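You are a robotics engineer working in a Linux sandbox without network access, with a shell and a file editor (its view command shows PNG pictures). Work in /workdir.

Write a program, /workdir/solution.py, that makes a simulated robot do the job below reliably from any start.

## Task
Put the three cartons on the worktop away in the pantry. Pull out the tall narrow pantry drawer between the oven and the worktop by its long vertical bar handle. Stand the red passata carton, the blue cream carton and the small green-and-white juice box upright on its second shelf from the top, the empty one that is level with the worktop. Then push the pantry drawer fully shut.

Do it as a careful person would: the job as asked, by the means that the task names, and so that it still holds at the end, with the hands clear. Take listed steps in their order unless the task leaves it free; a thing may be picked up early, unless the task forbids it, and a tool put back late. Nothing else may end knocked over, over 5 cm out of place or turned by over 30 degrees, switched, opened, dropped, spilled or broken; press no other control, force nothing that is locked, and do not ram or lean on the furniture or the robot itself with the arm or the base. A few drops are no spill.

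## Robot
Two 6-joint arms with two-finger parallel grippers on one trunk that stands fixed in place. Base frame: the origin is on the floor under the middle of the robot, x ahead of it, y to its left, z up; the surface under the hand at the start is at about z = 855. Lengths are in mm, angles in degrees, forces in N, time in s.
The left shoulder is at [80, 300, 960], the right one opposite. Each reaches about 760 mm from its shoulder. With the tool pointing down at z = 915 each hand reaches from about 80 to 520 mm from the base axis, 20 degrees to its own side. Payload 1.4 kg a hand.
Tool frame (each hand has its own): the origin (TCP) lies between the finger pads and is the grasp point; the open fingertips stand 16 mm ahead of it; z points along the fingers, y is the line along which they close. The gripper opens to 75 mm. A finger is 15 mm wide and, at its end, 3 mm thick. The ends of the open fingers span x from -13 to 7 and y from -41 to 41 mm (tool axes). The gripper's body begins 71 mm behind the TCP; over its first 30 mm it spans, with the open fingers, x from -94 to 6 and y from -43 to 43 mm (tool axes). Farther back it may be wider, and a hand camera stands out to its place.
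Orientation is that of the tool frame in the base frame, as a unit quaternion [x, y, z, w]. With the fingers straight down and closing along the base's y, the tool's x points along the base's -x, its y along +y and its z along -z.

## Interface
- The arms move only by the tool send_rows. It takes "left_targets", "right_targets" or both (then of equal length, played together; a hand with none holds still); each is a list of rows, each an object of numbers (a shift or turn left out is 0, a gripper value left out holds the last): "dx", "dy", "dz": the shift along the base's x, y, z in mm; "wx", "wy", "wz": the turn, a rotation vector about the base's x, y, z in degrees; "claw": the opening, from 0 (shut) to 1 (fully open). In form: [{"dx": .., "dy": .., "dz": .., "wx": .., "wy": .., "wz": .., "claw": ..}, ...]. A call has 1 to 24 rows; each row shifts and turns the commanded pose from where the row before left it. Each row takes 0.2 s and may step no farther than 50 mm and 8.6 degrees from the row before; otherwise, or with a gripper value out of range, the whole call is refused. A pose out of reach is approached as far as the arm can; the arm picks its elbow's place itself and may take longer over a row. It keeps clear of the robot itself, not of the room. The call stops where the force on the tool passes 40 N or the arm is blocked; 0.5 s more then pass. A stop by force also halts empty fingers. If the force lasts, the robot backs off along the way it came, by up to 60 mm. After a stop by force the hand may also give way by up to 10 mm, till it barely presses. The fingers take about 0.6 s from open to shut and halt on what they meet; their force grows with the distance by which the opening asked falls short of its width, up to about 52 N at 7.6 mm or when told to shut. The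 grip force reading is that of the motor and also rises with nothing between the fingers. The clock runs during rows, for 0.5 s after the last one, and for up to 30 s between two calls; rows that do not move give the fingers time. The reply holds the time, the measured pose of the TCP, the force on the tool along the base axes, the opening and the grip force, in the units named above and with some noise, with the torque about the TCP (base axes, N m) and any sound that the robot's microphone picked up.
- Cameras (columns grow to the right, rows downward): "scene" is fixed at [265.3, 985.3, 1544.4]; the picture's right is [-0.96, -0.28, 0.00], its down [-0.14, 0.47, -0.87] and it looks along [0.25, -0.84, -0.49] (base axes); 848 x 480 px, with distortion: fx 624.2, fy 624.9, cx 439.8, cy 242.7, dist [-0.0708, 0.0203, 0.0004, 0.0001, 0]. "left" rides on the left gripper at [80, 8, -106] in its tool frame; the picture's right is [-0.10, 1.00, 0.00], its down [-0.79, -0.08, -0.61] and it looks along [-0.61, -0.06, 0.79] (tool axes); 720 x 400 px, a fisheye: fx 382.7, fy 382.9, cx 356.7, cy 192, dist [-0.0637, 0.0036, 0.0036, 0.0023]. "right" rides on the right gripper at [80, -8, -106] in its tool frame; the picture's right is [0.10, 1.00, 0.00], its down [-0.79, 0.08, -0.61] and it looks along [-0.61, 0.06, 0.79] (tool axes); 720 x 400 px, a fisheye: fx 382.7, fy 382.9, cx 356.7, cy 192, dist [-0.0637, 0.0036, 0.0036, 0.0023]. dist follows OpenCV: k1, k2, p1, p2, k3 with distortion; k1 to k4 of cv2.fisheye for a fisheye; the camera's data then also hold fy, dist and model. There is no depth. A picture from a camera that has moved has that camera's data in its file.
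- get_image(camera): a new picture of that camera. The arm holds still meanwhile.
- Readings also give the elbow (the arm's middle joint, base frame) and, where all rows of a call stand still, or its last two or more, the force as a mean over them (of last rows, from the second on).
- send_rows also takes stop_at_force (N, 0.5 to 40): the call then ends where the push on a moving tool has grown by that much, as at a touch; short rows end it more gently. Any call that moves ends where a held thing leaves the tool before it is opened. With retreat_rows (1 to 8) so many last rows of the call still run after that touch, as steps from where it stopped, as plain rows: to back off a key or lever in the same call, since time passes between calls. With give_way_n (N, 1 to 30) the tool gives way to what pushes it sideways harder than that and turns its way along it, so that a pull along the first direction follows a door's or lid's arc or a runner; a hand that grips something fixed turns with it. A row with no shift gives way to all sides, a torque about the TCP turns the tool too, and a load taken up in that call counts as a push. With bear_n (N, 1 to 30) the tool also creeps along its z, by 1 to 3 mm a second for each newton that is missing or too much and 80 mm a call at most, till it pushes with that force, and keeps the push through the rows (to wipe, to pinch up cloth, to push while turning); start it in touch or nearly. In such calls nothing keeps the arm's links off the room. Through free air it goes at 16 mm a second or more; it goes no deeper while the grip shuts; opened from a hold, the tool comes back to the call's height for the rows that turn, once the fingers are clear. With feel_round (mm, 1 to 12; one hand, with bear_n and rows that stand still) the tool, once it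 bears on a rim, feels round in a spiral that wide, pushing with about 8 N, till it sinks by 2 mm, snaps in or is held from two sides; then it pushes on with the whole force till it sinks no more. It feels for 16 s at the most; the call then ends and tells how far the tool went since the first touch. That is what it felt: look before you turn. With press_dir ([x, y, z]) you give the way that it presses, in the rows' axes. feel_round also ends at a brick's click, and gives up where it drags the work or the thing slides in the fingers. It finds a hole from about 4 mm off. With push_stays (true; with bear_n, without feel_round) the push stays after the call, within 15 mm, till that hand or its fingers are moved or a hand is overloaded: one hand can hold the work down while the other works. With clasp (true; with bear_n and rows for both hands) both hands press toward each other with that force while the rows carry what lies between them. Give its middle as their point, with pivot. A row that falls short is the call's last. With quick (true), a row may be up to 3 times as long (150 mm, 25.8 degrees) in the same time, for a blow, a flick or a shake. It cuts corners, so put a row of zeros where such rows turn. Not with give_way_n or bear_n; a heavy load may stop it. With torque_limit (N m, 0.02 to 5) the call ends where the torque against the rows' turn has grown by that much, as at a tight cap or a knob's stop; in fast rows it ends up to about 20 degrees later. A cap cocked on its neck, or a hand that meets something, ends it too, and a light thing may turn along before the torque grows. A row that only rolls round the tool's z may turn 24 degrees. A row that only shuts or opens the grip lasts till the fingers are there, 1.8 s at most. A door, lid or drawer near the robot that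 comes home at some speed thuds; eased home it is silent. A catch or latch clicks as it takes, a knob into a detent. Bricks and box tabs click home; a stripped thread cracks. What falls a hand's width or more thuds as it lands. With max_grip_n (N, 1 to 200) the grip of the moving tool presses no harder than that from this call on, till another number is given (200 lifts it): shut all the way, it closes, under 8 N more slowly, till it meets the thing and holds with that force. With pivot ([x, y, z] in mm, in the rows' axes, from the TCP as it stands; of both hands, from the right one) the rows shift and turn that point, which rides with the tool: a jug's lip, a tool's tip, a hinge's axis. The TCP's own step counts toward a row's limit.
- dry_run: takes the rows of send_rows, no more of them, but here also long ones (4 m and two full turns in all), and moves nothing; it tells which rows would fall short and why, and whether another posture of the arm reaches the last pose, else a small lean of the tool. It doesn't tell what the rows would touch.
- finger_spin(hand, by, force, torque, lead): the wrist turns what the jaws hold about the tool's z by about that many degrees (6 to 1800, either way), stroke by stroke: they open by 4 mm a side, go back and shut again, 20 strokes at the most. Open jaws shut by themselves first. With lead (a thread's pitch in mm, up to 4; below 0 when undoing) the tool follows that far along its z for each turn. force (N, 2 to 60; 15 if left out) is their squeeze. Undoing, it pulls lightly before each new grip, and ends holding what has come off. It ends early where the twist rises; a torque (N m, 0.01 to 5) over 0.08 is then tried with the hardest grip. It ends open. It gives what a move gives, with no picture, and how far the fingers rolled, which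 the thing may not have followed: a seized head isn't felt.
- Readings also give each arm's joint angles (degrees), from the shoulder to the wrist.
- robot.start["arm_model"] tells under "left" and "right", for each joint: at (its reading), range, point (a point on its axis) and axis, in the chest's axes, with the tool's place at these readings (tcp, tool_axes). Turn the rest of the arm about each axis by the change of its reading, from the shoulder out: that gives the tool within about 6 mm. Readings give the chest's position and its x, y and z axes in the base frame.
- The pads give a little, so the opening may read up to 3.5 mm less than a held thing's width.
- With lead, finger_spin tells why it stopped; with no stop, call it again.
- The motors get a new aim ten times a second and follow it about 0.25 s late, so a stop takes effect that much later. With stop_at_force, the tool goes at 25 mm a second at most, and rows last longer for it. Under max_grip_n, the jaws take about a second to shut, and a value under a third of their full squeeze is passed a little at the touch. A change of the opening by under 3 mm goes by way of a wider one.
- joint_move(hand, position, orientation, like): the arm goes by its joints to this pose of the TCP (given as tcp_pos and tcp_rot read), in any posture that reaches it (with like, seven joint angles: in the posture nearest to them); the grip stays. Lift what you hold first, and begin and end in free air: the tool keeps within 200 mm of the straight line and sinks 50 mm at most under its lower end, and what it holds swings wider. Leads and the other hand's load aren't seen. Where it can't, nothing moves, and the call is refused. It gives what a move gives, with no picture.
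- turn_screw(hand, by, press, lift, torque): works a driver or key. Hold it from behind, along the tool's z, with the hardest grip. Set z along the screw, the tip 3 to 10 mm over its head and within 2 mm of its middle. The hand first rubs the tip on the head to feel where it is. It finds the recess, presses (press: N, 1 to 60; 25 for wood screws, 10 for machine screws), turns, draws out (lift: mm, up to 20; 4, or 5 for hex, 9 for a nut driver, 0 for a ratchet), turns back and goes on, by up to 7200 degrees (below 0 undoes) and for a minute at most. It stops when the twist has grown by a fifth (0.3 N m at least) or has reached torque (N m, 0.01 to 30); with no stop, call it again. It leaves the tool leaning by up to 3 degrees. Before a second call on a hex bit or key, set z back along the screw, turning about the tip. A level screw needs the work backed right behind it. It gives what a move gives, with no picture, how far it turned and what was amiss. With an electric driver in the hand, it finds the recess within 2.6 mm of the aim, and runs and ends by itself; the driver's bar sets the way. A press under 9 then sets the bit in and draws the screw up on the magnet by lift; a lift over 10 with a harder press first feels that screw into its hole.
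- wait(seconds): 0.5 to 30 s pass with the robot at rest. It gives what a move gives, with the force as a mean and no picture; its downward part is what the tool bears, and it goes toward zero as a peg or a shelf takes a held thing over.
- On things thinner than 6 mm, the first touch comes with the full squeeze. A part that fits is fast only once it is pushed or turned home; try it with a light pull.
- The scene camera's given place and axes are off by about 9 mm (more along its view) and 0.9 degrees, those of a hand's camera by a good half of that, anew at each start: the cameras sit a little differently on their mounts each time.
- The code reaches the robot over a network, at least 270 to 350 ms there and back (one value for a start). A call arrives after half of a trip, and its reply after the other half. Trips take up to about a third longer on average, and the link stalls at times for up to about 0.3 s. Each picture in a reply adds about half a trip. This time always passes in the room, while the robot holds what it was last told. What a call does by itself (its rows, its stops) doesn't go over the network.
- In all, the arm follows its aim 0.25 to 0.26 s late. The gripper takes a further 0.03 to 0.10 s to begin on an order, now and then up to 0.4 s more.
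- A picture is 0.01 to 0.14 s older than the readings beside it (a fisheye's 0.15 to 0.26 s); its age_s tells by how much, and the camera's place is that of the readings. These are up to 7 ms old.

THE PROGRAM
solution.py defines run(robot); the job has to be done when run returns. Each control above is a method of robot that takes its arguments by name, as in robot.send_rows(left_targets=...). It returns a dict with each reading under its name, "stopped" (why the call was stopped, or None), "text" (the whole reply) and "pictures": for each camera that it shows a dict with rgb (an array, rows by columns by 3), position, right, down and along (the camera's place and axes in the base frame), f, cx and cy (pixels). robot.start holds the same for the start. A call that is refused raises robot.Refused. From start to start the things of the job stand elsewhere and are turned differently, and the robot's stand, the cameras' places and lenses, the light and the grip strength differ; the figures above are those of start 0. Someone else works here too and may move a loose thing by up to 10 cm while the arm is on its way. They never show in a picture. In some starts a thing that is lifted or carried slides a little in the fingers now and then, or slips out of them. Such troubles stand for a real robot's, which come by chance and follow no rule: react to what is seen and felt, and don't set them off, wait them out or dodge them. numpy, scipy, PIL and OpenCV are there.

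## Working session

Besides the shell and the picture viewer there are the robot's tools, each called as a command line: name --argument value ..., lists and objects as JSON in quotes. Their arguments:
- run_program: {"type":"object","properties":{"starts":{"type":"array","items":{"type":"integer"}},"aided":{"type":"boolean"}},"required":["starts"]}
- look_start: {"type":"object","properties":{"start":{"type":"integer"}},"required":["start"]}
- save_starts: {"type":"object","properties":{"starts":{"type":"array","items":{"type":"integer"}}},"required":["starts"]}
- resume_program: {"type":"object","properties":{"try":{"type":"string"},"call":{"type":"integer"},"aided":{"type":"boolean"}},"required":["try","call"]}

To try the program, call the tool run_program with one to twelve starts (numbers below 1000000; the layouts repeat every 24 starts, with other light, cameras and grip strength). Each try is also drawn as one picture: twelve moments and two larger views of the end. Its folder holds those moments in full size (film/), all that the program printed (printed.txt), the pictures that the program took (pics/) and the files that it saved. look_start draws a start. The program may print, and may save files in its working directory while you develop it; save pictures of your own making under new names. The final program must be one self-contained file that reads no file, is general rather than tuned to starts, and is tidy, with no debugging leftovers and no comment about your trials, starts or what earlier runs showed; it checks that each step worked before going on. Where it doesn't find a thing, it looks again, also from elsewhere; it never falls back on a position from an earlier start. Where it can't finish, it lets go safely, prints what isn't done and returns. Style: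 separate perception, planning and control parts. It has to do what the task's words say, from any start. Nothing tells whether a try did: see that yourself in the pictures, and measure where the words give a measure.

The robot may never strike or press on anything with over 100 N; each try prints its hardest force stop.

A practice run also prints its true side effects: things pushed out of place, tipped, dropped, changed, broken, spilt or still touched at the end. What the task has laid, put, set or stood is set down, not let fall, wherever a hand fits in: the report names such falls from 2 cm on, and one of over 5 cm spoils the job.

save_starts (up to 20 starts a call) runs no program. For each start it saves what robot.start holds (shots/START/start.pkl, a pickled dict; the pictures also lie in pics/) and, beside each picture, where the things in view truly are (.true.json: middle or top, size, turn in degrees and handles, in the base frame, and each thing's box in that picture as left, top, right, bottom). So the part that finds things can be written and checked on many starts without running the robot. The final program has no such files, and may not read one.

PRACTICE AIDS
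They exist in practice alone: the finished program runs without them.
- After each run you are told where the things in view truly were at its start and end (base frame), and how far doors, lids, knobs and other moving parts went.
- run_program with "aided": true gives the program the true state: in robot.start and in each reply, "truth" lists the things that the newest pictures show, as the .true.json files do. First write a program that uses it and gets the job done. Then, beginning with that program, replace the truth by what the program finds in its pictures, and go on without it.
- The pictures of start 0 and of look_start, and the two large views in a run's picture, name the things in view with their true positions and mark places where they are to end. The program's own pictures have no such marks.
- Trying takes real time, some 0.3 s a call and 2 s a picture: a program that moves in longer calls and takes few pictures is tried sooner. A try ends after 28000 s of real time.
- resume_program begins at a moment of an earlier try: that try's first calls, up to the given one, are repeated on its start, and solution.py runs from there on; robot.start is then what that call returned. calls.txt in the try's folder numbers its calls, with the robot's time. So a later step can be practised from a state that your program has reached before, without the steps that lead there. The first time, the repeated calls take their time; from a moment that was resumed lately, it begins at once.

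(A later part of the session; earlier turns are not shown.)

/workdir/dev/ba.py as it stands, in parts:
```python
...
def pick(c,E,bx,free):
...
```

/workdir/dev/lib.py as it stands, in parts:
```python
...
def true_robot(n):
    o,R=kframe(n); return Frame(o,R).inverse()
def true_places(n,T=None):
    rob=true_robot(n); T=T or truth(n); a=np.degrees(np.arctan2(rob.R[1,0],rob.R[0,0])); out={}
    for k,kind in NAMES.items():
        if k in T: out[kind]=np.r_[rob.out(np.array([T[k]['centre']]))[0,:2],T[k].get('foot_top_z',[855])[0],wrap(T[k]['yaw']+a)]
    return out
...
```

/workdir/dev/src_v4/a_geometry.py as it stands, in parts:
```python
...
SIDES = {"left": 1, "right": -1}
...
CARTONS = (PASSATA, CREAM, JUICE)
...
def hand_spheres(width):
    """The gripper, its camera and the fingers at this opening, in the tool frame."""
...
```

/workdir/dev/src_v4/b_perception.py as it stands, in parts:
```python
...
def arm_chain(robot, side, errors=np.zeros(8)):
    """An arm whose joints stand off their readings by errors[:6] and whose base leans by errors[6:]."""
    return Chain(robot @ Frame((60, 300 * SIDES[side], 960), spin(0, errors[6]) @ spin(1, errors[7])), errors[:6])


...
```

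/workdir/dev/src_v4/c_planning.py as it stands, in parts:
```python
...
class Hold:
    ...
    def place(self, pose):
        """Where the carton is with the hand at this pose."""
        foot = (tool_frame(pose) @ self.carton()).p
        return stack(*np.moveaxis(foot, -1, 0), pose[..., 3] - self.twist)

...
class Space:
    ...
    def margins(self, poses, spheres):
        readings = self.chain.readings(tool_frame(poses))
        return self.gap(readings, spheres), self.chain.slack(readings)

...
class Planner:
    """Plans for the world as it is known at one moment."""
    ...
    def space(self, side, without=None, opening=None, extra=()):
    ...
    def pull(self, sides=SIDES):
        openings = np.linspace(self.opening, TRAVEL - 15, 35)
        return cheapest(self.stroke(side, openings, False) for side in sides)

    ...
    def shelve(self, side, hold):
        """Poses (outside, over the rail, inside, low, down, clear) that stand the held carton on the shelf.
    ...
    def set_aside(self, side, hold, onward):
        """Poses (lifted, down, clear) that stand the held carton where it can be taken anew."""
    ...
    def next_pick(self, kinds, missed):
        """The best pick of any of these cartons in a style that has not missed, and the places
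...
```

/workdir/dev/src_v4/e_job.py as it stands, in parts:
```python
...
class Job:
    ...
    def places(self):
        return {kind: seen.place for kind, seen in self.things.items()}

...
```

```bash
cd /workdir && cat src/d_control.py && cat build.sh && cat dev/lg.sh
```

```text
# ======================================================================================================
# Control
# ======================================================================================================

FREE_PACE, CARRY_PACE, DRAWER_PACE, FINE_PACE, HOME_PACE = 38.0, 24.0, 17.0, 12.0, 5.0  # mm a row
EMPTY_GRIP = 8.0
MOST_AHEAD = 42.0  # mm by which a command may lie beyond its aim before the arm would count as blocked
COMPLIANCE = np.array([0.25, 0.26, 0.2, 2.5, 2.5, 2.5])  # degrees by which each joint gives under 1 N m
FRICTION_LAG = np.array([0.2, 0.42, 0.46, 0.33, 0.33, 0.25])  # degrees by which each joint trails its command


class Blocked(Trouble):
    """A move did not get where it should, or the fingers lost their hold on the way."""


class Arm:
    """Drives one arm. Its soft joints are commanded beyond their aim: by a lead against friction, by the sag
    under the load, and by a trim that is learnt from the readings."""

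    def __init__(self, rig, side):
        self.rig, self.side, self.chain = rig, side, arm_chain(Frame(), side)
        self.load_point, self.weight, self.shut_width, self.clicked = np.zeros(3), 0.0, None, False
        self.rest()

    def rest(self):
        """Take the place where the arm has come to rest as its aim."""
        self.aim, self.trim = self.readings, np.zeros(6)
        self.lead = -np.clip(self.sag(), -self.lag(), self.lag())
        self.command = self.chain.tool(self.aim + self.lead + self.sag())

    @property
    def tool(self):
        return reading_frame(self.rig.reply, self.side)

    @property
    def readings(self):
        return self.chain.readings(self.tool)

    @property
    def width(self):
        return self.rig.reply[f"{self.side}_grip_width"]

    @property
    def force(self):
        return np.array(self.rig.reply[f"{self.side}_contact_force"])

    @property
    def empty(self):
        return self.width < EMPTY_GRIP

    @property
    def miss(self):
        """How far the hand is off its aim, in mm and in degrees."""
        error = self.chain.tool(self.aim).inverse() @ self.tool
        return np.linalg.norm(error.p), np.degrees(Rotation.from_matrix(error.R).magnitude())

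    def sag(self):
        heights = self.chain.tool(self.aim + np.eye(7, 6)).out(self.load_point[None])[:, 0, 2]
        return COMPLIANCE * self.weight * np.degrees(heights[:6] - heights[6]) / 1000

    def lag(self):
        return FRICTION_LAG + [0, 0.42 * max(np.sin(np.radians(self.aim[1])), -0.6), 0, 0, 0, 0]

    def row(self, aim):
        """The row that leads to these joint readings."""
        self.lead, self.aim = np.clip(self.lead + 4 * (aim - self.aim), -self.lag(), self.lag()), aim
        beyond = self.lead + self.trim + self.sag()
        beyond /= max(1, np.linalg.norm(self.chain.tool(aim + beyond).p - self.chain.tool(aim).p) / MOST_AHEAD)
        joints = np.clip(aim + beyond, JOINT_LOW - 1, JOINT_HIGH + 1)
        last, self.command = self.command, self.chain.tool(joints)
        turn = Rotation.from_matrix(self.command.R @ last.R.T).as_rotvec(degrees=True)
        return dict(zip(("dx", "dy", "dz", "wx", "wy", "wz"), map(float, (*(self.command.p - last.p), *turn))))

    def send(self, rows):
        robot = self.rig.robot
        try:
            reply = self.rig.reply = robot.send_rows(**{f"{self.side}_targets": rows})
        except robot.Refused as refusal:
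            reply = {"stopped": str(refusal)}
        self.clicked |= "click" in str(reply.get("heard"))
        reason = reply["stopped"] or next((key for key in reply if "out of reach" in key), None)
        if self.shut_width is not None and abs(self.width - self.shut_width) > 6:
            reason, self.shut_width = "what it held has slipped", self.width
            self.weight *= not self.empty
        if reason:
            self.rig.reply = robot.wait(seconds=0.5)
            self.rest()
            raise Blocked(f"the {self.side} arm stopped: {reason}")

    def learn(self, gain):
        """Take a share of the joints' error into the trim; only right while the hand touches nothing."""
        self.trim = np.clip(self.trim + np.clip(gain * (self.aim - self.readings), -1, 1), -3, 3)

    def follow(self, chain, poses, pace, free=True):
        """Go through the poses in straight lines, easing in and out of each call."""
        corners = np.vstack([chain.pose(chain.tool(self.aim)), poses])
        line = [np.linspace(a, b, int(np.linalg.norm((b - a) * METRIC) / 4) + 2)[1:]
                for a, b in itertools.pairwise(corners)]
        joints = np.vstack([self.aim, chain.readings(tool_frame(np.concatenate(line)))])
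        tools = self.chain.tool(joints)
        turns = np.degrees(Rotation.from_matrix(tools.R[1:] @ np.swapaxes(tools.R[:-1], 1, 2)).magnitude())
        effort = np.max([np.linalg.norm(np.diff(tools.p, axis=0), axis=1), 5.5 * turns,
                         4.5 * np.abs(np.diff(joints, axis=0)).max(1)], 0)
        clock = np.r_[0, np.cumsum(effort + 1e-6)] / pace
        for start, end in itertools.pairwise(np.linspace(0, clock[-1], int(clock[-1] / 21) + 2)):
            count = int(np.ceil(end - start)) + 2
            speeds = np.minimum(3, np.minimum(np.arange(1, count + 1), np.arange(count, 0, -1)))
            times = start + (end - start) * np.cumsum(speeds) / speeds.sum()
            aims = np.transpose([np.interp(times, clock, joint) for joint in joints.T])
            self.send([self.row(aim) for aim in aims])
            if free and self.miss[0] > 25:
                self.send([self.row(aim) for aim in aims[::-1]])
                raise Blocked(f"the {self.side} hand is held up by something")
            self.learn(0.3 * free)

    def settle(self, within=2.5):
        """Bring a free hand closer to its aim."""
        for _ in range(3):
            shift, turn = self.miss
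            if shift < within and turn < within / 2:
                return
            self.learn(0.7)
            self.send([self.row(self.aim), {}])

    def bear(self, weight, point=None):
        """Ease into carrying this weight at a point of the tool frame; a weight below 0 presses down."""
        self.load_point, rows = self.load_point if point is None else point, []
        for self.weight in np.linspace(self.weight, weight, 7)[1:]:
            rows.append(self.row(self.aim))
        self.send(rows)

    def grip(self, width):
        """Set the fingers' opening and return what it reads then."""
        self.shut_width = None
        self.send([{"claw": float(width / FULL_GRIP)}, {}])
        self.shut_width = None if width else self.width
        return self.width


class Rig:
    """The robot's two arms, its latest readings and its cameras."""

    def __init__(self, robot):
        self.robot, self.reply = robot, robot.start
        self.arms = {side: Arm(self, side) for side in SIDES}

    def view(self, camera, pictures=None):
        pictures = pictures or self.robot.get_image(camera=camera)["pictures"]
        return View(camera, pictures[camera], {side: arm.readings for side, arm in self.arms.items()})


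#!/bin/bash
cd /workdir; cat src/[a-e]_*.py > solution.py
if [ "$1" = dev ]; then cat dev/hook.py $2 >> solution.py; fi
python3 -c "import ast;ast.parse(open('solution.py').read())" && wc -l solution.py
#!/bin/bash
# usage: lg.sh run from to  (call numbers)
grep -v "layout \[\|replanned\|> watch" runs/$1/printed.txt | sed -n "/#$2 /,/#$3 /p" | sed 's/get_image {.camera.: .\([a-z]*\).}/IMG \1/; s/ carton//g; s/  */ /g; s/\[ /[/g; s/\. / /g; s/\.\]/]/g; s/; red.*//; s/; cup.*//' | cut -c1-${4:-150}
```

```bash
cd /workdir && ls runs/ && grep -n "Trouble\|stopped\|> take\|> shelve\|> stand\|has_slid\|> set_aside\|> resume" runs/012_start95/printed.txt | cut -c1-220 | head -70
```

```text
002_start1
004_start4
005_start23
006_start13
007_start3
007_start8
008_start0
008_start1
008_start10
008_start12
008_start23
008_start4
009_start24
009_start26
009_start29
009_start30
009_start31
009_start33
009_start35
009_start37
009_start38
009_start39
009_start40
009_start47
012_start102
012_start108
012_start89
012_start90
012_start91
012_start92
012_start93
012_start94
012_start95
012_start96
012_start97
012_start98
43:  > take_bar pull
85:  > take Move(3.8 right [juice box t90 p21 h80 b8])
95:  > shelve right
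107:    > stand right 850.0
140:  > take Move(6.0 right [passata carton t0 p15 h95 b18])
150:  > shelve right
160:    > stand right 850.0
193:  > take Move(22.4 right [cream carton t105 p-4 h129 b7])
210:  > set_aside right ([..],[..])
215:    > stand right 855.0
248:  > take Move(0.5 right [cream carton t90 p8 h84 b0])
258:  > shelve right
259:    #126 t380 r n21 at [  60.   199.3 1010.6  -90.    -4. ] err [ 0.2  1.2 14.5] rot 2.4 F [-0.2 -0.6 -0.4] w 0.0 41.6 stopped in row 21 (right hand): the held thing left the tool; the commanded pose is now the measu
261:  ! shelve Blocked('the right arm stopped: what it held has slipped')
262:! move_cartons Blocked('the right arm stopped: what it held has slipped')
263:Trouble: the right arm stopped: what it held has slipped.
265:  > resume right
334:  > take_bar push
363:> stand_back
```

```bash
cd /workdir && cat dev/hook.py && sed -n 1,60p dev/t_slides.py
```

```text
# ---------------- dev hook (not part of the final program) ----------------
import pickle as _pickle, time as _time, traceback as _tb
np.set_printoptions(linewidth=220, suppress=True, precision=1)
_LOG = []; _G = {}
_NAMES = {'passata carton': PASSATA, 'double cream carton': CREAM, 'juice box': JUICE, 'red cup': CUP}
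def _short(a):
    if isinstance(a, Move): return f'Move({a.cost:.1f} {a.side} {_short(a.hold)})'
    if isinstance(a, Hold): return f'[{a.kind.name} t{a.twist:.0f} p{a.pitch:.0f} h{a.height:.0f} b{a.back:.0f}]'
    if isinstance(a, Kind): return a.name
    if isinstance(a, np.ndarray): return str(a) if a.size < 7 else '[..]'
    if isinstance(a, (tuple, list)): return '(' + ','.join(_short(x) for x in a[:3]) + ')'
    if isinstance(a, View): return a.camera
    if isinstance(a, Sighting): return f'{a.place} m{a.match:.2f} s{a.shown:.2f} o{a.outline:.2f}'
    if isinstance(a, dict): return '{' + '; '.join(f'{_short(k)}: {_short(v)}' for k, v in a.items()) + '}'
    if isinstance(a, set): return '{%d}' % len(a)
    if isinstance(a, float): return f'{a:.1f}'
    return getattr(a, '__name__', None) or str(a)[:60]
def _truth(reply):
    out = {}
    for t in reply.get('truth') or []:
        if t['name'] == 'narrow pantry drawer':
            if 'K' not in _G:
                u = unit(np.array(t['axis'], float)); o = np.array(t['handles'][0]) * [1, 1, 0] - u * t['now']
                _G['K'] = Frame(o, np.array([u, [-u[1], u[0], 0], [0, 0, 1]]).T)
            out['op'] = t['now']
    for t in reply.get('truth') or []:
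        if t['name'] in _NAMES and 'K' in _G:
            K = _G['K']; a = np.degrees(np.arctan2(K.R[1, 0], K.R[0, 0]))
            out[t['name'].split()[-2]] = np.r_[K.into(np.array([t['centre']], float))[0, :2], t['foot_top_z'][0], wrap(t['yaw'] - a, 180), t['tilt']]
    return out
class _Spy:
    def __init__(s, robot):
        s._r = robot; s.start = robot.start; s.n = 0; s.Refused = robot.Refused; s._keep('start', {}, robot.start); _truth(robot.start)
    def _keep(s, name, kw, r):
        e = {k: v for k, v in r.items() if k not in ('pictures', 'arm_model')}
        e['pictures'] = {c: {**p, 'rgb': cv2.imencode('.png', np.asarray(p['rgb']))[1]} for c, p in (r.get('pictures') or {}).items()}
        job = _G.get('job')
        st = None
        if job is not None and job.layout is not None:
            st = dict(mean=job.layout.mean, cov=job.layout.cov, mounts={k: (m.p, m.R) for k, m in job.layout.mounts.items()},
                      places={k.name: p for k, p in job.places.items()}, held={k: (h.kind.name, h.twist, h.pitch, h.height, h.back, h.by_lid) for k, h in job.held.items()})
        _LOG.append(dict(name=name, kw=kw, reply=e, state=st, stack=list(_G.get('stack', []))))
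    def __getattr__(s, name):
        def call(**kw):
            r = getattr(s._r, name)(**kw); s.n += 1; s._keep(name, kw, r); pad = '  ' * len(_G.get('stack', []))
            if name == 'send_rows':
                side = 'left' if 'left_targets' in kw else 'right'; job = _G['job']; aim = job.arms[side].chain.tool(job.arms[side].aim); got = reading_frame(r, side)
                K = job.layout.robot.R if job.layout else np.eye(3)
                print(f"{pad}#{s.n} t{r['time_s']:.0f} {side[0]} n{len(kw[side + '_targets'])} at", job.pose(side) if job.layout else '', 'err', K @ (got.p - aim.p), 'rot %.1f' % np.degrees(Rotation.from_matrix(got.R @ aim.R.T).magnitude()),
                      'F', K @ r[side + '_contact_force'], 'w', r[side + '_grip_width'], r[side + '_finger_force'], r['stopped'] or '', *[f'{k}={v}' for k, v in r.items() if 'sound' in k or 'reach' in k or 'heard' in k])
            else:
                print(f'{pad}#{s.n} {name}', kw, 'TRUTH', _short(_truth(r)))
            return r
        return call
def _trace(cls, names):
    for name in names:
        def wrapped(self, *a, _f=getattr(cls, name), _n=name, **k):
            st = _G.setdefault('stack', []); pad = '  ' * len(st); t = _time.process_time()
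            if _n not in _QUIET: print(f'{pad}> {_n}', *map(_short, a))
            st.append(_n)
            try: r = _f(self, *a, **k)
            except Exception as e:
                print(f'{pad}! {_n} {e!r}'); raise
            finally: st.pop()
            if _n == 'look': print(f'{pad}  layout', self.layout.mean[:3], self.layout.mean[Layout.PARTS[a[0]]], 'op %.1f' % self.layout.opening)
            elif _n == 'has_slid': print(f'{pad}< hold', r, _short(self.held[a[0]]))
            elif r is not None and _n != 'calibrate': print(f'{pad}< {_n} cpu {_time.process_time() - t:.1f}', _short(r))
            return r
        setattr(cls, name, wrapped)
_QUIET = {'look', 'has_slid', 'note_things', 'replanned'}
_SKIP = {'known', 'note', 'pose', 'space', 'go', 'planner', 'tool', 'study', 'travel', 'park'}
_trace(Job, [n for n, f in vars(Job).items() if callable(f) and not n.startswith('_') and n not in _SKIP])
_trace(Planner, ['next_pick'])
_init = Job.__init__
def _init2(self, robot): _G['job'] = self; self.layout = None; _init(self, robot)
Job.__init__ = _init2
_run = run
def run(robot):
    spy = _Spy(robot)
    try: _run(spy)
    except Exception:
        print(_tb.format_exc())
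        for c in ('scene', 'left', 'right'): spy.get_image(camera=c)
    finally:
        print('CPU', _time.process_time()); _pickle.dump(_LOG, open('log.pkl', 'wb'))
# per hold: true slide of the carton in the hand at each picture (from truth and readings)
from data import *
from multiprocessing import Pool
def one(run):
    L=pickle.load(open(f'runs/{run}/log.pkl','rb')); out=[]; ep=None; read=L[0]['reply']; eps=[]
    for n,e in enumerate(L):
        r=e['reply']
        if 'left_tcp_pos' in r: read=r
        held=(e['state'] or {}).get('held') or {}
        if not held: ep=None; continue
        side,h=next(iter(held.items()))
        t=[t for t in r.get('truth') or [] if t['name'] in NAMES and NAMES[t['name']].name==h[0]]
        if not t: continue
        lay=layout_of(e['state']); c=lay.chain(side); tool=lay.robot.inverse()@c.tool(arm_chain(Frame(),side).readings(reading_frame(read,side)))
        loc=tool.into(np.array([t[0]['centre']],float))[0]; R=spin(1,90+h[2]); loc=R@loc
        if ep is None: ep=dict(h=h,loc=loc,l=[],t=read['time_s'],n=n); eps.append(ep)
        else: ep['l'].append((e['stack'][1][:3],loc-ep['loc'],read['time_s']-ep['t'],t[0]['tilt']))
    s=f'{run[-8:]:>8}: '
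    for ep in eps:
        h=ep['h']; big=max([abs(x[1][2]) for x in ep['l']],default=0)>5
        s+=f" {h[0][:3]}{h[3]:.0f}" + ('['+' '.join(f'{a}@{t:.0f}s:{d[2]:.0f}/{d[0]:.0f}' for a,d,t,ti in ep['l'])+']' if big else '')
    return s
if __name__=='__main__':
    with Pool(2) as p: print('\n'.join(p.map(one,sys.argv[1:])))
```

```bash
cd /workdir && sed -n 240,275p runs/012_start95/printed.txt | cut -c1-330; sed -n 138,160p runs/012_start95/printed.txt | cut -c1-260
```

```text
    < note_things cpu 0.8 {cream carton: [-173.   281.1  855.    99.5] m0.56 s1.00 o0.70; cup: [-499.7  462.8  855.    -1.9] m0.96 s0.98 o0.00}
    < replanned cpu 0.0 Move(0.5 right [cream carton t90 p8 h84 b0])
    #118 t359 r n8 at [-103.9  293.8  948.7 -168.9    8. ] err [-0.6 -1.2 -0.4] rot 0.4 F [2.  5.4 1.3] w 75.0 0.2 
      #119 get_image {'camera': 'right'} TRUTH {op: 417.9; juice: [161.2  91.9 850.    0.    0. ]; passata: [257.4  80.6 850.  -89.    0. ]; cream: [-173.2  280.7  855.   -80.     0. ]; red: [-495.  461.  855.    0.    0.]}
      layout [ 447.1  645.5 -134. ] [-1.5  0.8 -0.5  2.4 -1.2  2.4  0.  -0.5] op 418.2
    < note_things cpu 0.9 {cream carton: [-170.7  281.1  855.   100.7] m0.75 s0.70 o0.83; cup: [-501.9  465.6  855.    -1.1] m0.97 s0.85 o0.00}
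    < replanned cpu 0.0 Move(0.5 right [cream carton t90 p8 h84 b0])
  < approach cpu 2.7 Move(0.5 right [cream carton t90 p8 h84 b0])
  > take Move(0.5 right [cream carton t90 p8 h84 b0])
    #120 t364 r n9 at [-171.7  280.7  939.  -168.9    8. ] err [-1.1 -1.2  0.9] rot 0.7 F [2.7 6.8 0.6] w 75.0 0.1 
    #121 t365 r n2 at [-171.7  280.7  939.  -168.9    8. ] err [-1.4 -1.6  0.5] rot 0.4 F [1.5 3.3 1.6] w 54.3 54.4 
      #122 get_image {'camera': 'right'} TRUTH {op: 417.9; juice: [161.2  91.9 850.    0.    0. ]; passata: [257.4  80.6 850.  -89.    0. ]; cream: [-173.9  278.6  855.   -79.     1. ]; red: [-495.  461.  855.    0.    0.]}
      layout [ 447.1  645.6 -134. ] [-1.5  0.9 -0.5  2.4 -1.3  2.5  0.  -0.5] op 418.2
    #123 t368 r n6 at [-171.7  280.6  938.5 -168.9    8. ] err [-1.5 -1.9  1.8] rot 0.4 F [1.8 4.1 0.3] w 54.3 54.0 
    #124 t371 r n10 at [-169.5  284.   974.  -168.9    8. ] err [-0.4 -2.5  1.3] rot 0.3 F [ 0.2  0.6 -3.1] w 54.3 53.6 
        #125 get_image {'camera': 'right'} TRUTH {op: 417.9; juice: [161.2  91.9 850.    0.    0. ]; passata: [257.4  80.6 850.  -89.    0. ]; cream: [-171.8  282.1  890.   -79.     1. ]; red: [-495.  461.  855.    0.    0.]}
        layout [ 447.1  645.6 -134. ] [-1.5  0.9 -0.5  2.4 -1.3  2.5  0.  -0.5] op 418.2
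    < hold False [cream carton t90 p8 h84 b-2]
  > shelve right
    #126 t380 r n21 at [  60.   199.3 1010.6  -90.    -4. ] err [ 0.2  1.2 14.5] rot 2.4 F [-0.2 -0.6 -0.4] w 0.0 41.6 stopped in row 21 (right hand): the held thing left the tool; the commanded pose is now the measured one heard=thud, thud, thud
    #127 wait {'seconds': 0.5} TRUTH {op: 417.9; juice: [161.2  91.9 850.    0.    0. ]; passata: [257.4  80.6 850.  -89.    0. ]; cream: [-26.9 359.2  -1.  -70.   91. ]}
  ! shelve Blocked('the right arm stopped: what it held has slipped')
! move_cartons Blocked('the right arm stopped: what it held has slipped')
Trouble: the right arm stopped: what it held has slipped.
> move_cartons
  > resume right
    > release right 855.0
      #128 t383 r n2 at [  60.2  200.  1024.9  -89.8   -6.3] err [0.1 0.  0.1] rot 0.0 F [0.3 0.3 0.5] w 74.9 0.1 
      #129 t386 r n10 at [  60.   269.6 1017.3  -89.8   -6.3] err [ 1.5 -1.1 -2.6] rot 0.4 F [-0.6 -4.7 -1.1] w 74.9 0.0 
        #130 get_image {'camera': 'right'} TRUTH {op: 417.9; juice: [161.2  91.9 850.    0.    0. ]; passata: [257.4  80.6 850.  -89.    0. ]; cream: [-26.9 359.2  -1.  -70.   91. ]}
        layout [ 447.1  645.5 -134. ] [-1.6  0.5 -0.3  2.4 -1.2  2.4  0.  -0.5] op 418.2
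  > locate
    > look_for cream carton
      > watch right [..]
        #131 t392 r n18 at [ 335.7  369.7 1059.9  -87.2   57.1] err [ 0.5  0.4 -1.4] rot 0.3 F [-4.   8.8 -6.6] w 74.9 0.0 
        #132 get_image {'camera': 'right'} TRUTH {op: 417.9; juice: [161.2  91.9 850.    0.    0. ]; passata: [257.4  80.6 850.  -89.    0. ]; cream: [-26.9 359.2  -1.  -70.   91. ]}
    < replanned cpu 0.0 Move(6.0 right [passata carton t0 p15 h95 b18])
  < approach cpu 4.8 Move(6.0 right [passata carton t0 p15 h95 b18])
  > take Move(6.0 right [passata carton t0 p15 h95 b18])
    #66 t212 r n9 at [-126.   243.5  950.   -81.6   15. ] err [0.7 0.2 0.7] rot 0.4 F [ 4.1  6.2 -0.3] w 74.6 0.1 
    #67 t214 r n2 at [-126.   243.5  950.   -81.6   15. ] err [ 0.7 -0.7  0.4] rot 0.1 F [3.  4.9 0.3] w 46.4 54.2 
      #68 get_image {'camera': 'right'} TRUTH {op: 417.9; juice: [161.2  91.9 850.    0.    0. ]; passata: [-125.2  224.2  855.   -81.     1. ]; cream: [-345.8  249.6  855.   -71.     0. ]; red: [-495.  461.  855.    0.    0.]}
      layout [ 447.2  645.2 -134. ] [-1.8  0.8 -0.4  1.9 -0.8  2.7  0.  -0.5] op 418.0
    #69 t217 r n6 at [-127.   244.4  949.   -81.7   15.1] err [-0.6 -0.6  1.5] rot 0.1 F [ 6.9  8.3 -1.3] w 46.4 54.0 
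    #70 t220 r n10 at [-124.1  247.   985.   -81.6   15. ] err [ 0.8 -1.8 -1.4] rot 0.7 F [0.1 0.4 0.4] w 45.6 54.3 
        #71 get_image {'camera': 'right'} TRUTH {op: 417.9; juice: [161.2  91.9 850.    0.    0. ]; passata: [-122.3  231.2  855.   -81.     1. ]; cream: [-345.8  249.6  855.   -71.     0. ]; red: [-495.  461.  855.    0.    0.]}
        layout [ 447.2  645.2 -134. ] [-1.8  0.9 -0.3  2.  -0.7  2.5  0.  -0.5] op 418.0
    < hold True [passata carton t0 p15 h126 b11]
  > shelve right
    #72 t228 r n20 at [ 255.   254.9 1046.8  -90.    -9. ] err [-0.9  0.9 -4.3] rot 0.9 F [-3.   6.  -2.4] w 45.6 54.2 
        #73 get_image {'camera': 'right'} TRUTH {op: 417.9; juice: [161.2  91.9 850.    0.    0. ]; passata: [252.4 227.  915.  -89.   19. ]; cream: [-345.8  249.6  855.   -71.     0. ]}
        layout [ 447.2  645.2 -134. ] [-1.7  0.8 -0.3  2.2 -0.8  2.4  0.  -0.5] op 418.0
    < hold False [passata carton t0 p15 h126 b11]
    #74 t232 r n3 at [ 255.   254.9 1046.8  -90.    -9. ] err [-2.4  0.1 -1.6] rot 0.6 F [-0.4  4.2  1.6] w 45.6 53.9 
    #75 t233 r n2 at [ 255.   254.9 1046.8  -90.    -9. ] err [-0.6  0.2  0.2] rot 0.3 F [-0.1  4.  -1.5] w 45.6 53.5 
    #76 t238 r n17 at [ 255.   149.9 1046.8  -90.    -9. ] err [2.5 0.  1.2] rot 0.4 F [-0.2  7.1 -1.3] w 45.6 54.0 
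    #77 t242 r n17 at [ 255.   106.5 1019.3  -90.     4.5] err [ 1.8 -1.1  0.9] rot 0.7 F [-1.   9.6 -2.7] w 45.6 54.3 
    #78 t246 r n17 at [255.   84.5 998.  -90.   15. ] err [ 1.3 -2.2  1.4] rot 0.8 F [-0.8  0.9 -1.9] w 45.6 54.1 
    > stand right 850.0
```

```bash
cd /workdir && sed -n 290,318p runs/012_start91/printed.txt | cut -c1-260
```

```text
    < note_things cpu 1.0 {cream carton: [-359.5  373.7  855.    88.1] m0.67 s0.63 o0.90; cup: [-494.   664.1  855.     0.1] m0.98 s0.96 o0.00}
    < replanned cpu 0.0 Move(6.9 right [cream carton t90 p15 h95 b0])
  < approach cpu 2.4 Move(6.9 right [cream carton t90 p15 h95 b0])
  > take Move(6.9 right [cream carton t90 p15 h95 b0])
    #141 t479 r n12 at [-362.7  373.6  950.  -175.5   15. ] err [ 0.8 -1.5  2.9] rot 0.3 F [ 6.1  7.6 -0.7] w 74.4 0.2 
    #142 t480 r n2 at [-362.7  373.6  950.  -175.5   15. ] err [  0.6   0.8 -13. ] rot 1.6 F [-2.9 -4.5  0. ] w 74.4 0.1 
    #143 t481 r n2 at [-362.7  373.6  950.  -175.5   15. ] err [  0.6   0.7 -12.1] rot 1.2 F [ 0.9  1.2 -2.3] w 74.4 0.0 
    #144 t482 r n2 at [-362.7  373.6  950.  -175.5   15. ] err [-1.  -0.3 -3.2] rot 0.2 F [-3.2 -5.  -0.2] w 74.4 0.1 
    #145 t484 r n2 at [-362.7  373.6  950.  -175.5   15. ] err [-1.1 -0.1 -3.3] rot 0.2 F [-3.  -4.  -0.1] w 54.3 52.6 
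      #146 get_image {'camera': 'right'} TRUTH {op: 415.5; juice: [ 14.1  56.6 850.   70.    0. ]; passata: [102.5  43.1 850.   71.    0. ]; cream: [-359.9  374.1  855.   -85.     0. ]; red: [-495.   660.4  855.     0.     0. ]}
      layout [ 385.7  685.6 -135. ] [ 0.9  1.   0.8  3.1  1.4  2.   0.3 -0.8] op 415.0
    #147 t487 r n6 at [-361.3  372.3  947.4 -175.3   15.2] err [-2.8 -1.7  9.3] rot 1.4 F [ -7.2 -10.3  -1.1] w 54.3 52.6 
    #148 t490 r n10 at [-359.9  376.4  985.  -175.5   15. ] err [-1.   1.8 33.3] rot 4.2 F [-1.8 -2.8  0.1] w 54.3 52.3 
    #149 t492 r n10 at [-361.2  372.5  949.  -175.3   15.2] err [-1.3 -0.4 18. ] rot 2.4 F [ 1.3  2.9 -0.6] w 54.3 52.8 
  ! take Blocked('the right hand is held up by something')
! move_cartons Blocked('the right hand is held up by something')
Trouble: the right hand is held up by something.
> move_cartons
  > resume right
        #150 get_image {'camera': 'right'} TRUTH {op: 415.5; juice: [ 14.1  56.6 850.   70.    0. ]; passata: [102.5  43.1 850.   71.    0. ]; cream: [-361.3  372.6  877.   -85.     3. ]; red: [-495.   660.4  855.     0.     0. ]}
        layout [ 385.7  685.6 -135. ] [ 0.8  1.   0.7  3.   1.5  2.   0.3 -0.8] op 415.0
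    < hold False [cream carton t90 p15 h95 b-2]
    > stand right 855.0
          #151 get_image {'camera': 'right'} TRUTH {op: 415.5; juice: [ 14.1  56.6 850.   70.    0. ]; passata: [102.5  43.1 850.   71.    0. ]; cream: [-361.3  372.6  877.   -85.     3. ]; red: [-495.   660.4  855.     0.     0. ]}
          layout [ 385.7  685.6 -135. ] [ 0.8  1.   0.7  3.   1.5  1.9  0.3 -0.8] op 415.0
      < hold False [cream carton t90 p15 h95 b-2]
      #152 t500 r n3 at [-361.8  373.   950.  -175.4   15. ] err [-0.4 -1.1 14.2] rot 1.9 F [ 8.7 11.1 -1.6] w 54.3 53.1 
      #153 t502 r n6 at [-361.8  373.   950.  -175.4   15. ] err [ 2.   2.7 -5.1] rot 1.3 F [ 4.5  5.4 -0.7] w 54.3 52.7 
      #154 t503 r n3 at [-361.8  373.   945.  -175.4   15. ] err [ 1.3  2.2 -1.8] rot 1.0 F [-2.7 -4.   1.6] w 54.3 53.1 
```

```bash
cd /workdir && cat dev/t_plan.py && cat dev/lib.py
```

```text
from lib import *
def hs(h): return f'q{h.quarter} p{h.pitch} h{h.height:.0f} b{h.back:.0f}'
for n in map(int,sys.argv[1:]):
    rob=true_robot(n); ch={h:Chain(rob@Frame((60,300*s,960))) for h,s in SIDES.items()}; places=true_places(n)
    t=time.time(); P=Planner(rob,ch,0,places); m=P.pull(); op=(tool_frame(m.poses[-2]).p-tool_frame(m.poses[-2]).R[:,2]*BAR_DEPTH)[0]
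    print(f'== {n} pull {m.side} cost {m.cost:.1f} op {op:.0f}',m.poses[1],m.poses[-2],f'{time.time()-t:.1f}s',[P.park(s) for s in SIDES])
    left=list(CARTONS); steps=0
    while left and steps<8:
        steps+=1; t=time.time(); P=Planner(rob,ch,op,places); pk={k:P.picks(k) for k in left}
        d=cheapest(P.direct(pk[k]) for k in left); t1=time.time()-t
        if d.cost<40+8*(3-len(left)):
            s=P.shelve(d.side,d.hold); k=d.hold.kind; places[k]=d.hold.place(s.poses[-2]); left.remove(k)
            print(f'   {k.name:15s} direct {d.side} {hs(d.hold)} cost {d.cost:.1f} (hold {d.hold.cost:.1f} shelf {s.cost:.1f}) grasp',d.poses[1],'->',s.poses[-2],'tilt',d.hold.pitch-s.poses[0][4],f'{t1:.1f}s'); continue
        k=min(left,key=lambda k:pk[k][0].cost if pk[k] else 1e9)
        if not pk[k]: print('   NO PICK',[k.name for k in left]); break
        on=P.onward(k); r=P.relayed(pk[k],on); d=P.direct(pk[k])
        if d.cost<r.cost:
            s=P.shelve(d.side,d.hold); k=d.hold.kind; places[k]=d.hold.place(s.poses[-2]); left.remove(k)
            print(f'   {k.name:15s} DIRECT {d.side} {hs(d.hold)} cost {d.cost:.1f} (hold {d.hold.cost:.1f} shelf {s.cost:.1f}) relay {r.cost:.1f} grasp',d.poses[1],'->',s.poses[-2],'tilt',d.hold.pitch-s.poses[0][4],f'{time.time()-t:.1f}s'); continue
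        if not np.isfinite(r.cost): print('   NO RELAY',k.name,len(on[0])); break
        s=P.set_aside(r.side,r.hold,on); places[k]=r.hold.place(s.poses[1])
        print(f'   {k.name:15s} relay {r.side} {hs(r.hold)} cost {r.cost:.1f} (direct {d.cost:.1f} pick {pk[k][0].cost:.1f} onward {on[1][0]:.1f}) grasp',r.poses[1],'->',s.poses[1],f'{time.time()-t:.1f}s')
    m=Planner(rob,ch,op,places).push(); print(f'   push {m.side} {m.cost:.1f}',flush=True)
import sys,os,glob,time,pickle,json
os.environ.setdefault('OMP_NUM_THREADS','1'); os.environ.setdefault('OPENBLAS_NUM_THREADS','1')
sys.path.insert(0,'/workdir/dev'); sys.path.insert(0,'/workdir')
import util
from util import truth,kframe,start,loadpic
os.system('cd /workdir && cat src/[a-e]_*.py > dev/_sol%d.py'%os.getpid())
import importlib; S=importlib.import_module('_sol%d'%os.getpid())
import atexit; atexit.register(lambda p='/workdir/dev/_sol%d.py'%os.getpid(): os.remove(p))
globals().update({k:v for k,v in vars(S).items() if not k.startswith('__')})
np.set_printoptions(linewidth=200,suppress=True,precision=1)
NAMES={'passata carton':PASSATA,'double cream carton':CREAM,'juice box':JUICE,'red cup':CUP}
def true_robot(n):
    o,R=kframe(n); return Frame(o,R).inverse()
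def true_places(n,T=None):
    rob=true_robot(n); T=T or truth(n); a=np.degrees(np.arctan2(rob.R[1,0],rob.R[0,0])); out={}
    for k,kind in NAMES.items():
        if k in T: out[kind]=np.r_[rob.out(np.array([T[k]['centre']]))[0,:2],T[k].get('foot_top_z',[855])[0],wrap(T[k]['yaw']+a)]
    return out
def mkview(cam,pic,read):
    v=View(cam,pic,{})
    for s in SIDES: v.readings[s]=arm_chain(Frame(),s).readings(reading_frame(read,s))
    return v
def mounts_of(s): return {h:reading_frame(s,h).inverse()@View(h,s['pictures'][h],{}).given for h in SIDES}
def stand_of(n):
    r=true_robot(n); return np.r_[r.p[:2],np.degrees(np.arctan2(r.R[1,0],r.R[0,0]))]
def draw_edges(L,v,im=None):
    im=np.clip(v.rgb[...,::-1]*1.3,0,255).astype(np.uint8).copy() if im is None else im
    f=L.frame(v); m=EdgeMarks(v,f,kitchen_edges(L.opening,f.p),L.screens(v))
    for p in m.pixels: cv2.circle(im,tuple((p*8).astype(int)),8,(0,255,0),-1,shift=3)
    return im
def montage(ims,cols,path='pics/a.png',scale=1):
    h=max(i.shape[0] for i in ims); w=max(i.shape[1] for i in ims)
    ims=[np.pad(i,((0,h-i.shape[0]),(0,w-i.shape[1]),(0,0))) for i in ims]
    while len(ims)%cols: ims.append(ims[0]*0)
    im=np.vstack([np.hstack(ims[i:i+cols]) for i in range(0,len(ims),cols)])
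    cv2.imwrite(path,cv2.resize(im,None,fx=scale,fy=scale,interpolation=cv2.INTER_AREA))
def draw_box(im,v,frame,kind,F,col=(0,255,255)):
    uv=v.pixels(frame.into(F.out(corners(kind)[:8])))
    for i in range(8):
        for k in (1,2,4):
            if i&k and min(uv[i,0],uv[i^k,0])>-5000: cv2.line(im,tuple((uv[i]*8).astype(int)),tuple((uv[i^k]*8).astype(int)),col,1,cv2.LINE_AA,3)
def report(si,tp):
    out=''
    for k in (*CARTONS,CUP):
        if k in si:
            s=si[k]; e=s.place-tp[k] if k in tp else s.place; e[3]=wrap(e[3],180)*(k is not CUP)
            out+=f' | {k.name[:4]} {e[0]:4.0f}{e[1]:4.0f}{e[3]:4.0f} sd{np.sqrt(s.cov[3,3]):3.0f} m{s.match:.2f} s{s.shown:.2f} o{s.outline:.2f} {s.pixels:5.0f}'
        else: out+=f' | {k.name[:4]} '+'-'*36
    return out
```

```bash
cd /workdir && cat src/a_geometry.py
```

```text
"""Put three cartons away in the pull-out pantry and shut it.

Lengths are in mm, angles in degrees. Places are in the kitchen frame: its origin is on the floor under
the handle bar of the shut pantry, u is the way the pantry pulls out, v points toward the worktop, z up.
A hand's pose is (u, v, z, heading, pitch); the fingers always close along a level line.

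Parts: geometry (arm, kitchen, cartons), perception, planning, control, and the job itself.
"""
import copy
import itertools
from contextlib import suppress
from dataclasses import dataclass, replace
from functools import cache, cached_property, reduce

import cv2
import numpy as np
from scipy.linalg import block_diag
from scipy.ndimage import gaussian_filter1d
from scipy.sparse.csgraph import dijkstra
from scipy.spatial.transform import Rotation


class Trouble(Exception):
    """A step could not be planned or did not work out."""


# ======================================================================================================
# Geometry
# ======================================================================================================

SIDES = {"left": 1, "right": -1}
FULL_GRIP = 75.0
JOINT_LOW = np.array([-125.0, -80.0, 22.0, -88.0, -88.0, -118.0])
JOINT_HIGH = np.array([125.0, 118.0, 160.0, 88.0, 88.0, 118.0])
SHOULDER, UPPER_ARM, FOREARM, WRIST, HAND = np.array(
    [[20, 0, 0], [0, 0, 264], [-60, 0, 245], [0, 0, 74], [44, 0, 166.3]])

WORKTOP, WORKTOP_FRONT, WALL = 855.0, -100.0, -705.0
PANTRY_FRONT, PANTRY_SIDE, TRAVEL = -50.3, 165.8, 440.0
SHELF, RAIL_HEIGHT, RAIL_SIDE, BAR_RADIUS = 850.0, 898.0, 123.0, 7.5
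LID_RADIUS, LID_HEIGHT = 13.5, 16.0


@dataclass(frozen=True)
class Kind:
    """A sort of loose thing, with its weight in N. Its x runs along its printed faces."""
    name: str
    half_x: float
    half_y: float
    height: float
    weight: float = 0.0


PASSATA = Kind("passata carton", 36.0, 21.0, 120.0, 5.2)
CREAM = Kind("cream carton", 26.0, 26.0, 120.0, 3.0)
JUICE = Kind("juice box", 21.5, 16.5, 105.0, 2.0)
CUP = Kind("cup", 38.0, 38.0, 140.0)
CARTONS = (PASSATA, CREAM, JUICE)


def spin(axis, degrees):
    """Rotation matrices about the coordinate axis 0, 1 or 2."""
    angle = np.radians(degrees)
    i, j = (axis + 1) % 3, (axis + 2) % 3
    R = np.zeros(np.shape(angle) + (3, 3))
    R[..., axis, axis] = 1
    R[..., i, i] = R[..., j, j] = np.cos(angle)
    R[..., j, i] = np.sin(angle)
    R[..., i, j] = -R[..., j, i]
    return R


def wrap(degrees, period=360):
    return (degrees + period / 2) % period - period / 2


def unit(vectors):
    return vectors / (np.linalg.norm(vectors, axis=-1, keepdims=True) + 1e-9)


def stack(*columns):
    return np.stack(np.broadcast_arrays(*columns), -1).astype(float)


def grid(*axes):
    """All combinations of the given values, one to a row."""
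    return stack(*np.meshgrid(*axes, indexing="ij")).reshape(-1, len(axes))


class Frame:
    """A place p with axes R (as columns), or a stack of them."""

    def __init__(self, p=(0, 0, 0), R=np.eye(3)):
        self.p, self.R = np.asarray(p, float), R

    def __matmul__(self, other):
        return Frame(self.p + (self.R @ other.p[..., None])[..., 0], self.R @ other.R)

    def inverse(self):
        return Frame(R=np.swapaxes(self.R, -1, -2)) @ Frame(-self.p)

    def out(self, points):
        """Points given in this frame, expressed in the frame that it is given in."""
        return points @ np.swapaxes(self.R, -1, -2) + self.p[..., None, :]

    def into(self, points):
        return (points - self.p[..., None, :]) @ self.R

    def nudged(self, change):
        """Shifted by change[:3] and turned by change[3:], both in its own axes."""
        return self @ Frame(change[:3], Rotation.from_rotvec(change[3:], degrees=True).as_matrix())


def tool_frame(pose):
    return Frame(pose[..., :3], spin(2, pose[..., 3]) @ spin(1, 90 + pose[..., 4]))


def upright(place):
    """The frame, at its foot, of a thing that stands at (u, v, z, yaw)."""
    return Frame(place[..., :3], spin(2, place[..., 3]))


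def beads(corners, radius, spacing):
    """Spheres (x, y, z, radius) strung along a broken line."""
    corners = np.array(corners, float)
    points = [corners[:1]]
    for a, b in zip(corners, corners[1:]):
        points.append(np.linspace(a, b, int(np.ceil(np.linalg.norm(b - a) / spacing)) + 1)[1:])
    points = np.concatenate(points)
    return np.c_[points, np.full(len(points), radius)]


@cache
def hand_spheres(width):
    """The gripper, its camera and the fingers at this opening, in the tool frame."""
    finger = np.concatenate([
        beads([(-7, 2, 13), (-37, 3, -25), (-72, 3, -50), (-94, 3, -60), (-94, 18, -65)], 3, 22),
        beads([(7, 2, 13), (9, 3, -18), (9, 16, -52), (9, 21, -66)], 3, 20),
        beads([(-25, 9, -48), (-60, 10, -62)], 12, 40)]) + [0, width / 2, 0, 0]
    return np.concatenate([
        finger, finger * [1, -1, 1, 1],
        beads([(-90, -41, -76), (-90, 41, -76), (-90, 41, -91), (-90, -41, -91)], 4, 30),
        beads([(-45, -32, -83), (-6, -32, -81), (-6, 32, -81), (-45, 32, -83)], 15, 40),
        beads([(-84, -12, -110), (-84, 12, -110)], 12, 30),
        beads([(-44, 0, -110), (-44, 0, -175)], 34, 25),
        beads([(0, 0, -122), (70, 0, -122)], 10, 15),
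        beads([(92, -8, -122), (92, 8, -122)], 17, 20)])


@cache
def carton_spheres(kind):
    """The outline of a carton and its lid, in its own frame."""
    x, y, top = kind.half_x - 2, kind.half_y - 2, kind.height - 2
    ring = beads([(x, y, 0), (-x, y, 0), (-x, -y, 0), (x, -y, 0), (x, y, 0)], 2, 30)[1:]
    rings = [ring + [0, 0, z, 0] for z in (2, 22, 45, top * 0.7, top)]
    return np.concatenate(rings + [[[0, 0, top + 5, LID_RADIUS + 2]]])


LINK_SPHERES = (beads([(0, 0, 60), (0, 0, 210)], 36, 50),
                np.concatenate([beads([(0, 0, 0), (-55, 0, 20), (-60, 0, 45)], 54, 45),
                                beads([(-60, 0, 105), FOREARM], 36, 40)]),
                beads([(-25, 0, 40), (-40, 0, 74), (-72, 0, 74)], 41, 40))
HAND_BULK = np.array([(-44, 0, -150, 40), (-45, 0, -70, 72), (-5, 30, -15, 32), (-5, -30, -15, 32),
                      (35, 0, -122, 25), (92, 0, -122, 25)], float)


class Chain:
    """One arm: its base frame and the angles by which its joints stand off their readings."""

    def __init__(self, base=Frame(), offsets=np.zeros(6)):
        self.base, self.offsets = base, offsets
        self.ahead = np.degrees(np.arctan2(base.R[1, 0], base.R[0, 0]))

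    def links(self, readings):
        """The frames of the upper arm, forearm, wrist and tool."""
        q = np.moveaxis(readings + self.offsets, -1, 0)
        upper = self.base @ Frame(R=spin(2, q[0])) @ Frame(SHOULDER, spin(1, q[1]))
        fore = upper @ Frame(UPPER_ARM, spin(1, q[2]))
        wrist = fore @ Frame(FOREARM, spin(1, q[3]))
        return upper, fore, wrist, wrist @ Frame(WRIST, spin(0, q[4]) @ spin(2, q[5])) @ Frame(HAND)

    def tool(self, readings):
        return self.links(readings)[3]

    def readings(self, tool):
        """Joint readings that put the tool there; a place out of reach gives a straight elbow."""
        centre = self.base.inverse() @ tool @ Frame(-HAND)
        x, y, z = np.moveaxis(centre.p, -1, 0)
        turn = np.degrees(np.arctan2(y, x))
        M = spin(2, -turn) @ centre.R
        lean = np.arctan2(M[..., 0, 2], M[..., 2, 2])
        lean = np.where(lean < -1, lean + 2 * np.pi, lean)
        out, up = np.hypot(x, y) - SHOULDER[0] - WRIST[2] * np.sin(lean), z - WRIST[2] * np.cos(lean)
        a, b = UPPER_ARM[2], np.linalg.norm(FOREARM)
        bend = np.arccos(np.clip((out ** 2 + up ** 2 - a * a - b * b) / (2 * a * b), -1, 1))
        lift = np.arctan2(out, up) - np.arctan2(b * np.sin(bend), a + b * np.cos(bend))
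        elbow = bend + np.arctan2(-FOREARM[0], FOREARM[2])
        rest = stack(lift, elbow, lean - lift - elbow, -np.arcsin(np.clip(M[..., 1, 2], -1, 1)),
                     np.arctan2(M[..., 1, 0], M[..., 1, 1]))
        return np.concatenate([turn[..., None], np.degrees(rest)], -1) - self.offsets

    def slack(self, readings):
        """Degrees left to the nearest joint limit or to a straight elbow."""
        to_limits = np.minimum(readings - JOINT_LOW, JOINT_HIGH - readings).min(-1)
        return np.minimum(to_limits, readings[..., 2] + self.offsets[2] - JOINT_LOW[2] + 4)

    def pose(self, tool):
        """The pose with level fingers that is nearest to this tool frame."""
        heading = np.degrees(np.arctan2(-tool.R[..., 0, 1], tool.R[..., 1, 1]))
        M = spin(2, -heading) @ tool.R
        pitch = np.degrees(np.arctan2(-M[..., 2, 2], M[..., 0, 2]))
        return stack(*np.moveaxis(tool.p, -1, 0), self.unwound(heading), pitch)

    def unwound(self, heading):
        return self.ahead + wrap(heading - self.ahead)

    def blocks(self, readings):
        """The whole arm as an obstacle."""
        parts = LINK_SPHERES + (HAND_BULK,)
        spheres = [np.c_[link.out(part[:, :3]), np.zeros((len(part), 4)), part[:, 3]]
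                   for link, part in zip(self.links(readings), parts)]
        return list(np.concatenate(spheres))


def block(u, v, z, rounding=0.0, frame=Frame()):
    """An upright box from three spans, as the row (centre, half sizes, yaw, rounding)."""
    spans = np.array([u, v, z], float)
    yaw = np.degrees(np.arctan2(frame.R[1, 0], frame.R[0, 0]))
    return np.r_[frame.out(spans.mean(1)[None])[0], np.abs(np.diff(spans)[:, 0]) / 2, yaw, rounding]


def fixed_blocks():
    """Tall unit, worktop, base units and wall."""
    return [block((-632, PANTRY_FRONT), (-1050, PANTRY_SIDE), (0, 1469)),
            block((WALL, WORKTOP_FRONT), (172, 2500), (826, WORKTOP)),
            block((WALL, -104), (172, 2500), (0, 826)),
            block((WALL - 200, WALL), (-1050, 2500), (0, 2500))]


def pantry_blocks(opening):
    """The front of the pantry drawer and the boards of its shelves."""
    front = block((opening - 66, opening + PANTRY_FRONT), (-147, 147), (143, 1444))
    return [front] + [block((-70, opening - 66), (-128, 128), (top - 11, top)) for top in (562, SHELF, 1130)]


def rail_blocks(opening, radius=4):
    return [block((-70, opening - 66), (v, v), (RAIL_HEIGHT, RAIL_HEIGHT), radius) for v in (RAIL_SIDE, -RAIL_SIDE)]


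def keep_out_blocks(opening):
    """Handles, knobs, the tap, the pantry's rails and what its other shelves hold."""
    inside = (-70, opening - 66)
    return [block((-50, 5), (-740, -170), (0, 1440)),
            block((-104, -55), (215, 2500), (0, 790)),
            block((WALL, -400), (1000, 1600), (WORKTOP, 1080)),
            block((opening - 50, opening), (0, 0), (816, 816), BAR_RADIUS),
            block(inside, (-128, 128), (1130, 1444)),
            block(inside, (-128, 128), (143, 800)), *rail_blocks(opening)]


def trunk_blocks(robot):
    """The robot's plate, the feet of its arms, its mast and its head."""
    return [block((-100, 170), (-440, 440), (810, 852), frame=robot),
            block((60, 60), (300, 300), (850, 880), 48, robot),
            block((60, 60), (-300, -300), (850, 880), 48, robot),
            block((-28, -28), (0, 0), (850, 1500), 38, robot),
            block((-90, 80), (-90, 90), (1440, 1600), frame=robot)]


def thing_blocks(kind, place):
    """The body and the lid of a thing that stands at (u, v, z, yaw)."""
    frame = upright(place)
    body = block((-kind.half_x, kind.half_x), (-kind.half_y, kind.half_y), (0, kind.height), frame=frame)
    lid = block((-12, 12), (-12, 12), (kind.height, kind.height + LID_HEIGHT), frame=frame)
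    return [body] if kind is CUP else [body, lid]


def on_shelf(place):
    return abs(place[1]) < RAIL_SIDE


def level_under(place):
    """The height of the surface on which a carton could stand at this place, if there is one."""
    if abs(place[1]) < RAIL_SIDE - 20:
        return SHELF
    return WORKTOP if place[0] < WORKTOP_FRONT - 20 and place[1] > PANTRY_SIDE else None


def gaps(centres, radii, blocks, far=60):
    """How far each sphere is from the nearest of the blocks, or `far` if that is less."""
    u, v, z = points = np.moveaxis(centres, -1, 0).astype(np.float32, order="C")
    low, high = points.reshape(3, -1).min(1), points.reshape(3, -1).max(1)
    blocks = np.array(blocks, np.float32)
    extent = blocks[:, 3:6] + blocks[:, [4, 3, 5]] * (blocks[:, 6:7] != 0) * [1, 1, 0] + blocks[:, 7:]
    apart = np.maximum(np.abs(blocks[:, :3] - (low + high) / 2) - extent - (high - low) / 2, 0)
    nearest = np.full(u.shape, 1e4, np.float32)
    for cu, cv, cz, hu, hv, hz, yaw, rounding in blocks[np.linalg.norm(apart, axis=1) < far + np.max(radii)]:
        a, b = u - cu, v - cv
        if yaw:
            cos, sin = np.cos(np.radians(yaw)), np.sin(np.radians(yaw))
            a, b = a * cos + b * sin, b * cos - a * sin
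        a, b, c = (np.maximum(np.abs(d) - half, 0) for d, half in ((a, hu), (b, hv), (z - cz, hz)))
        np.minimum(nearest, np.sqrt(a * a + b * b + c * c) - rounding, out=nearest)
    return np.minimum(nearest - radii, far)
```

```bash
cd /workdir && cat > dev/t_plan2.py <<'EOF'
# whole job planned offline on the truth: holds chosen, least gaps, way over the floor
from lib import *
from multiprocessing import Pool
from types import SimpleNamespace as NS
def hs(h): return f'{h.kind.name[:3]} p{h.pitch} ' + ('LID' if h.by_lid else f'm{h.kind.height-h.height:.0f}')
def one(n):
    rob=true_robot(n); ch={h:arm_chain(rob,h) for h in SIDES}; places=true_places(n)
    lay=lambda op: NS(robot=rob,opening=op,chain=lambda s:ch[s],mounts={})
    m=Planner(lay(0),places).pull(); op=m.poses[-2][0]+5; left=list(CARTONS); out=f'{n:2d} op{op:.0f}'
    for steps in range(8):
        if not left: break
        P=Planner(lay(op),dict(places)); pick,onward=P.next_pick(left,set())
        if not pick.possible: out+=' | NONE'; break
        h=pick.hold; k=h.kind; sp=P.space(pick.side,k)
        g=sp.margins(pick.poses[:2],hand_spheres(h.opening))[0].min()
        if onward:
            s=P.set_aside(pick.side,h,onward); places[k]=h.place(s.poses[1]); out+=f' | relay {hs(h)} g{g:.0f}'
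        else:
            s=P.shelve(pick.side,h); places[k]=h.place(s.poses[-2]); left.remove(k)
            g2=min(sp.margins(s.poses[:4],h.spheres)[0].min(),sp.margins(s.poses[4:],hand_spheres(h.release))[0].min())
            out+=f' | {pick.side[0]} {hs(h)} g{g:.0f}/{g2:.0f} u{places[k][0]:.0f} t{h.pitch-s.poses[0][4]:.0f}'
    return out
if __name__=='__main__':
    with Pool(2) as p: print('\n'.join(p.map(one,list(map(int,sys.argv[1:])) or range(24),1)))
EOF
time python3 dev/t_plan2.py
```

```text
Still running in the background as job /tmp/bash_jobs.1000/b08e426f4650 (pid 5850).
```

```bash
cd /workdir; cat /tmp/bash_jobs.1000/b08e426f4650/stdout /tmp/bash_jobs.1000/b08e426f4650/stderr; cat /tmp/bash_jobs.1000/b08e426f4650/rc 2>/dev/null; ps aux | grep t_plan2 | head
```

```text
agent     5881  0.0  0.0   4320  2672 ?        S    01:01   0:00 grep t_plan2
```

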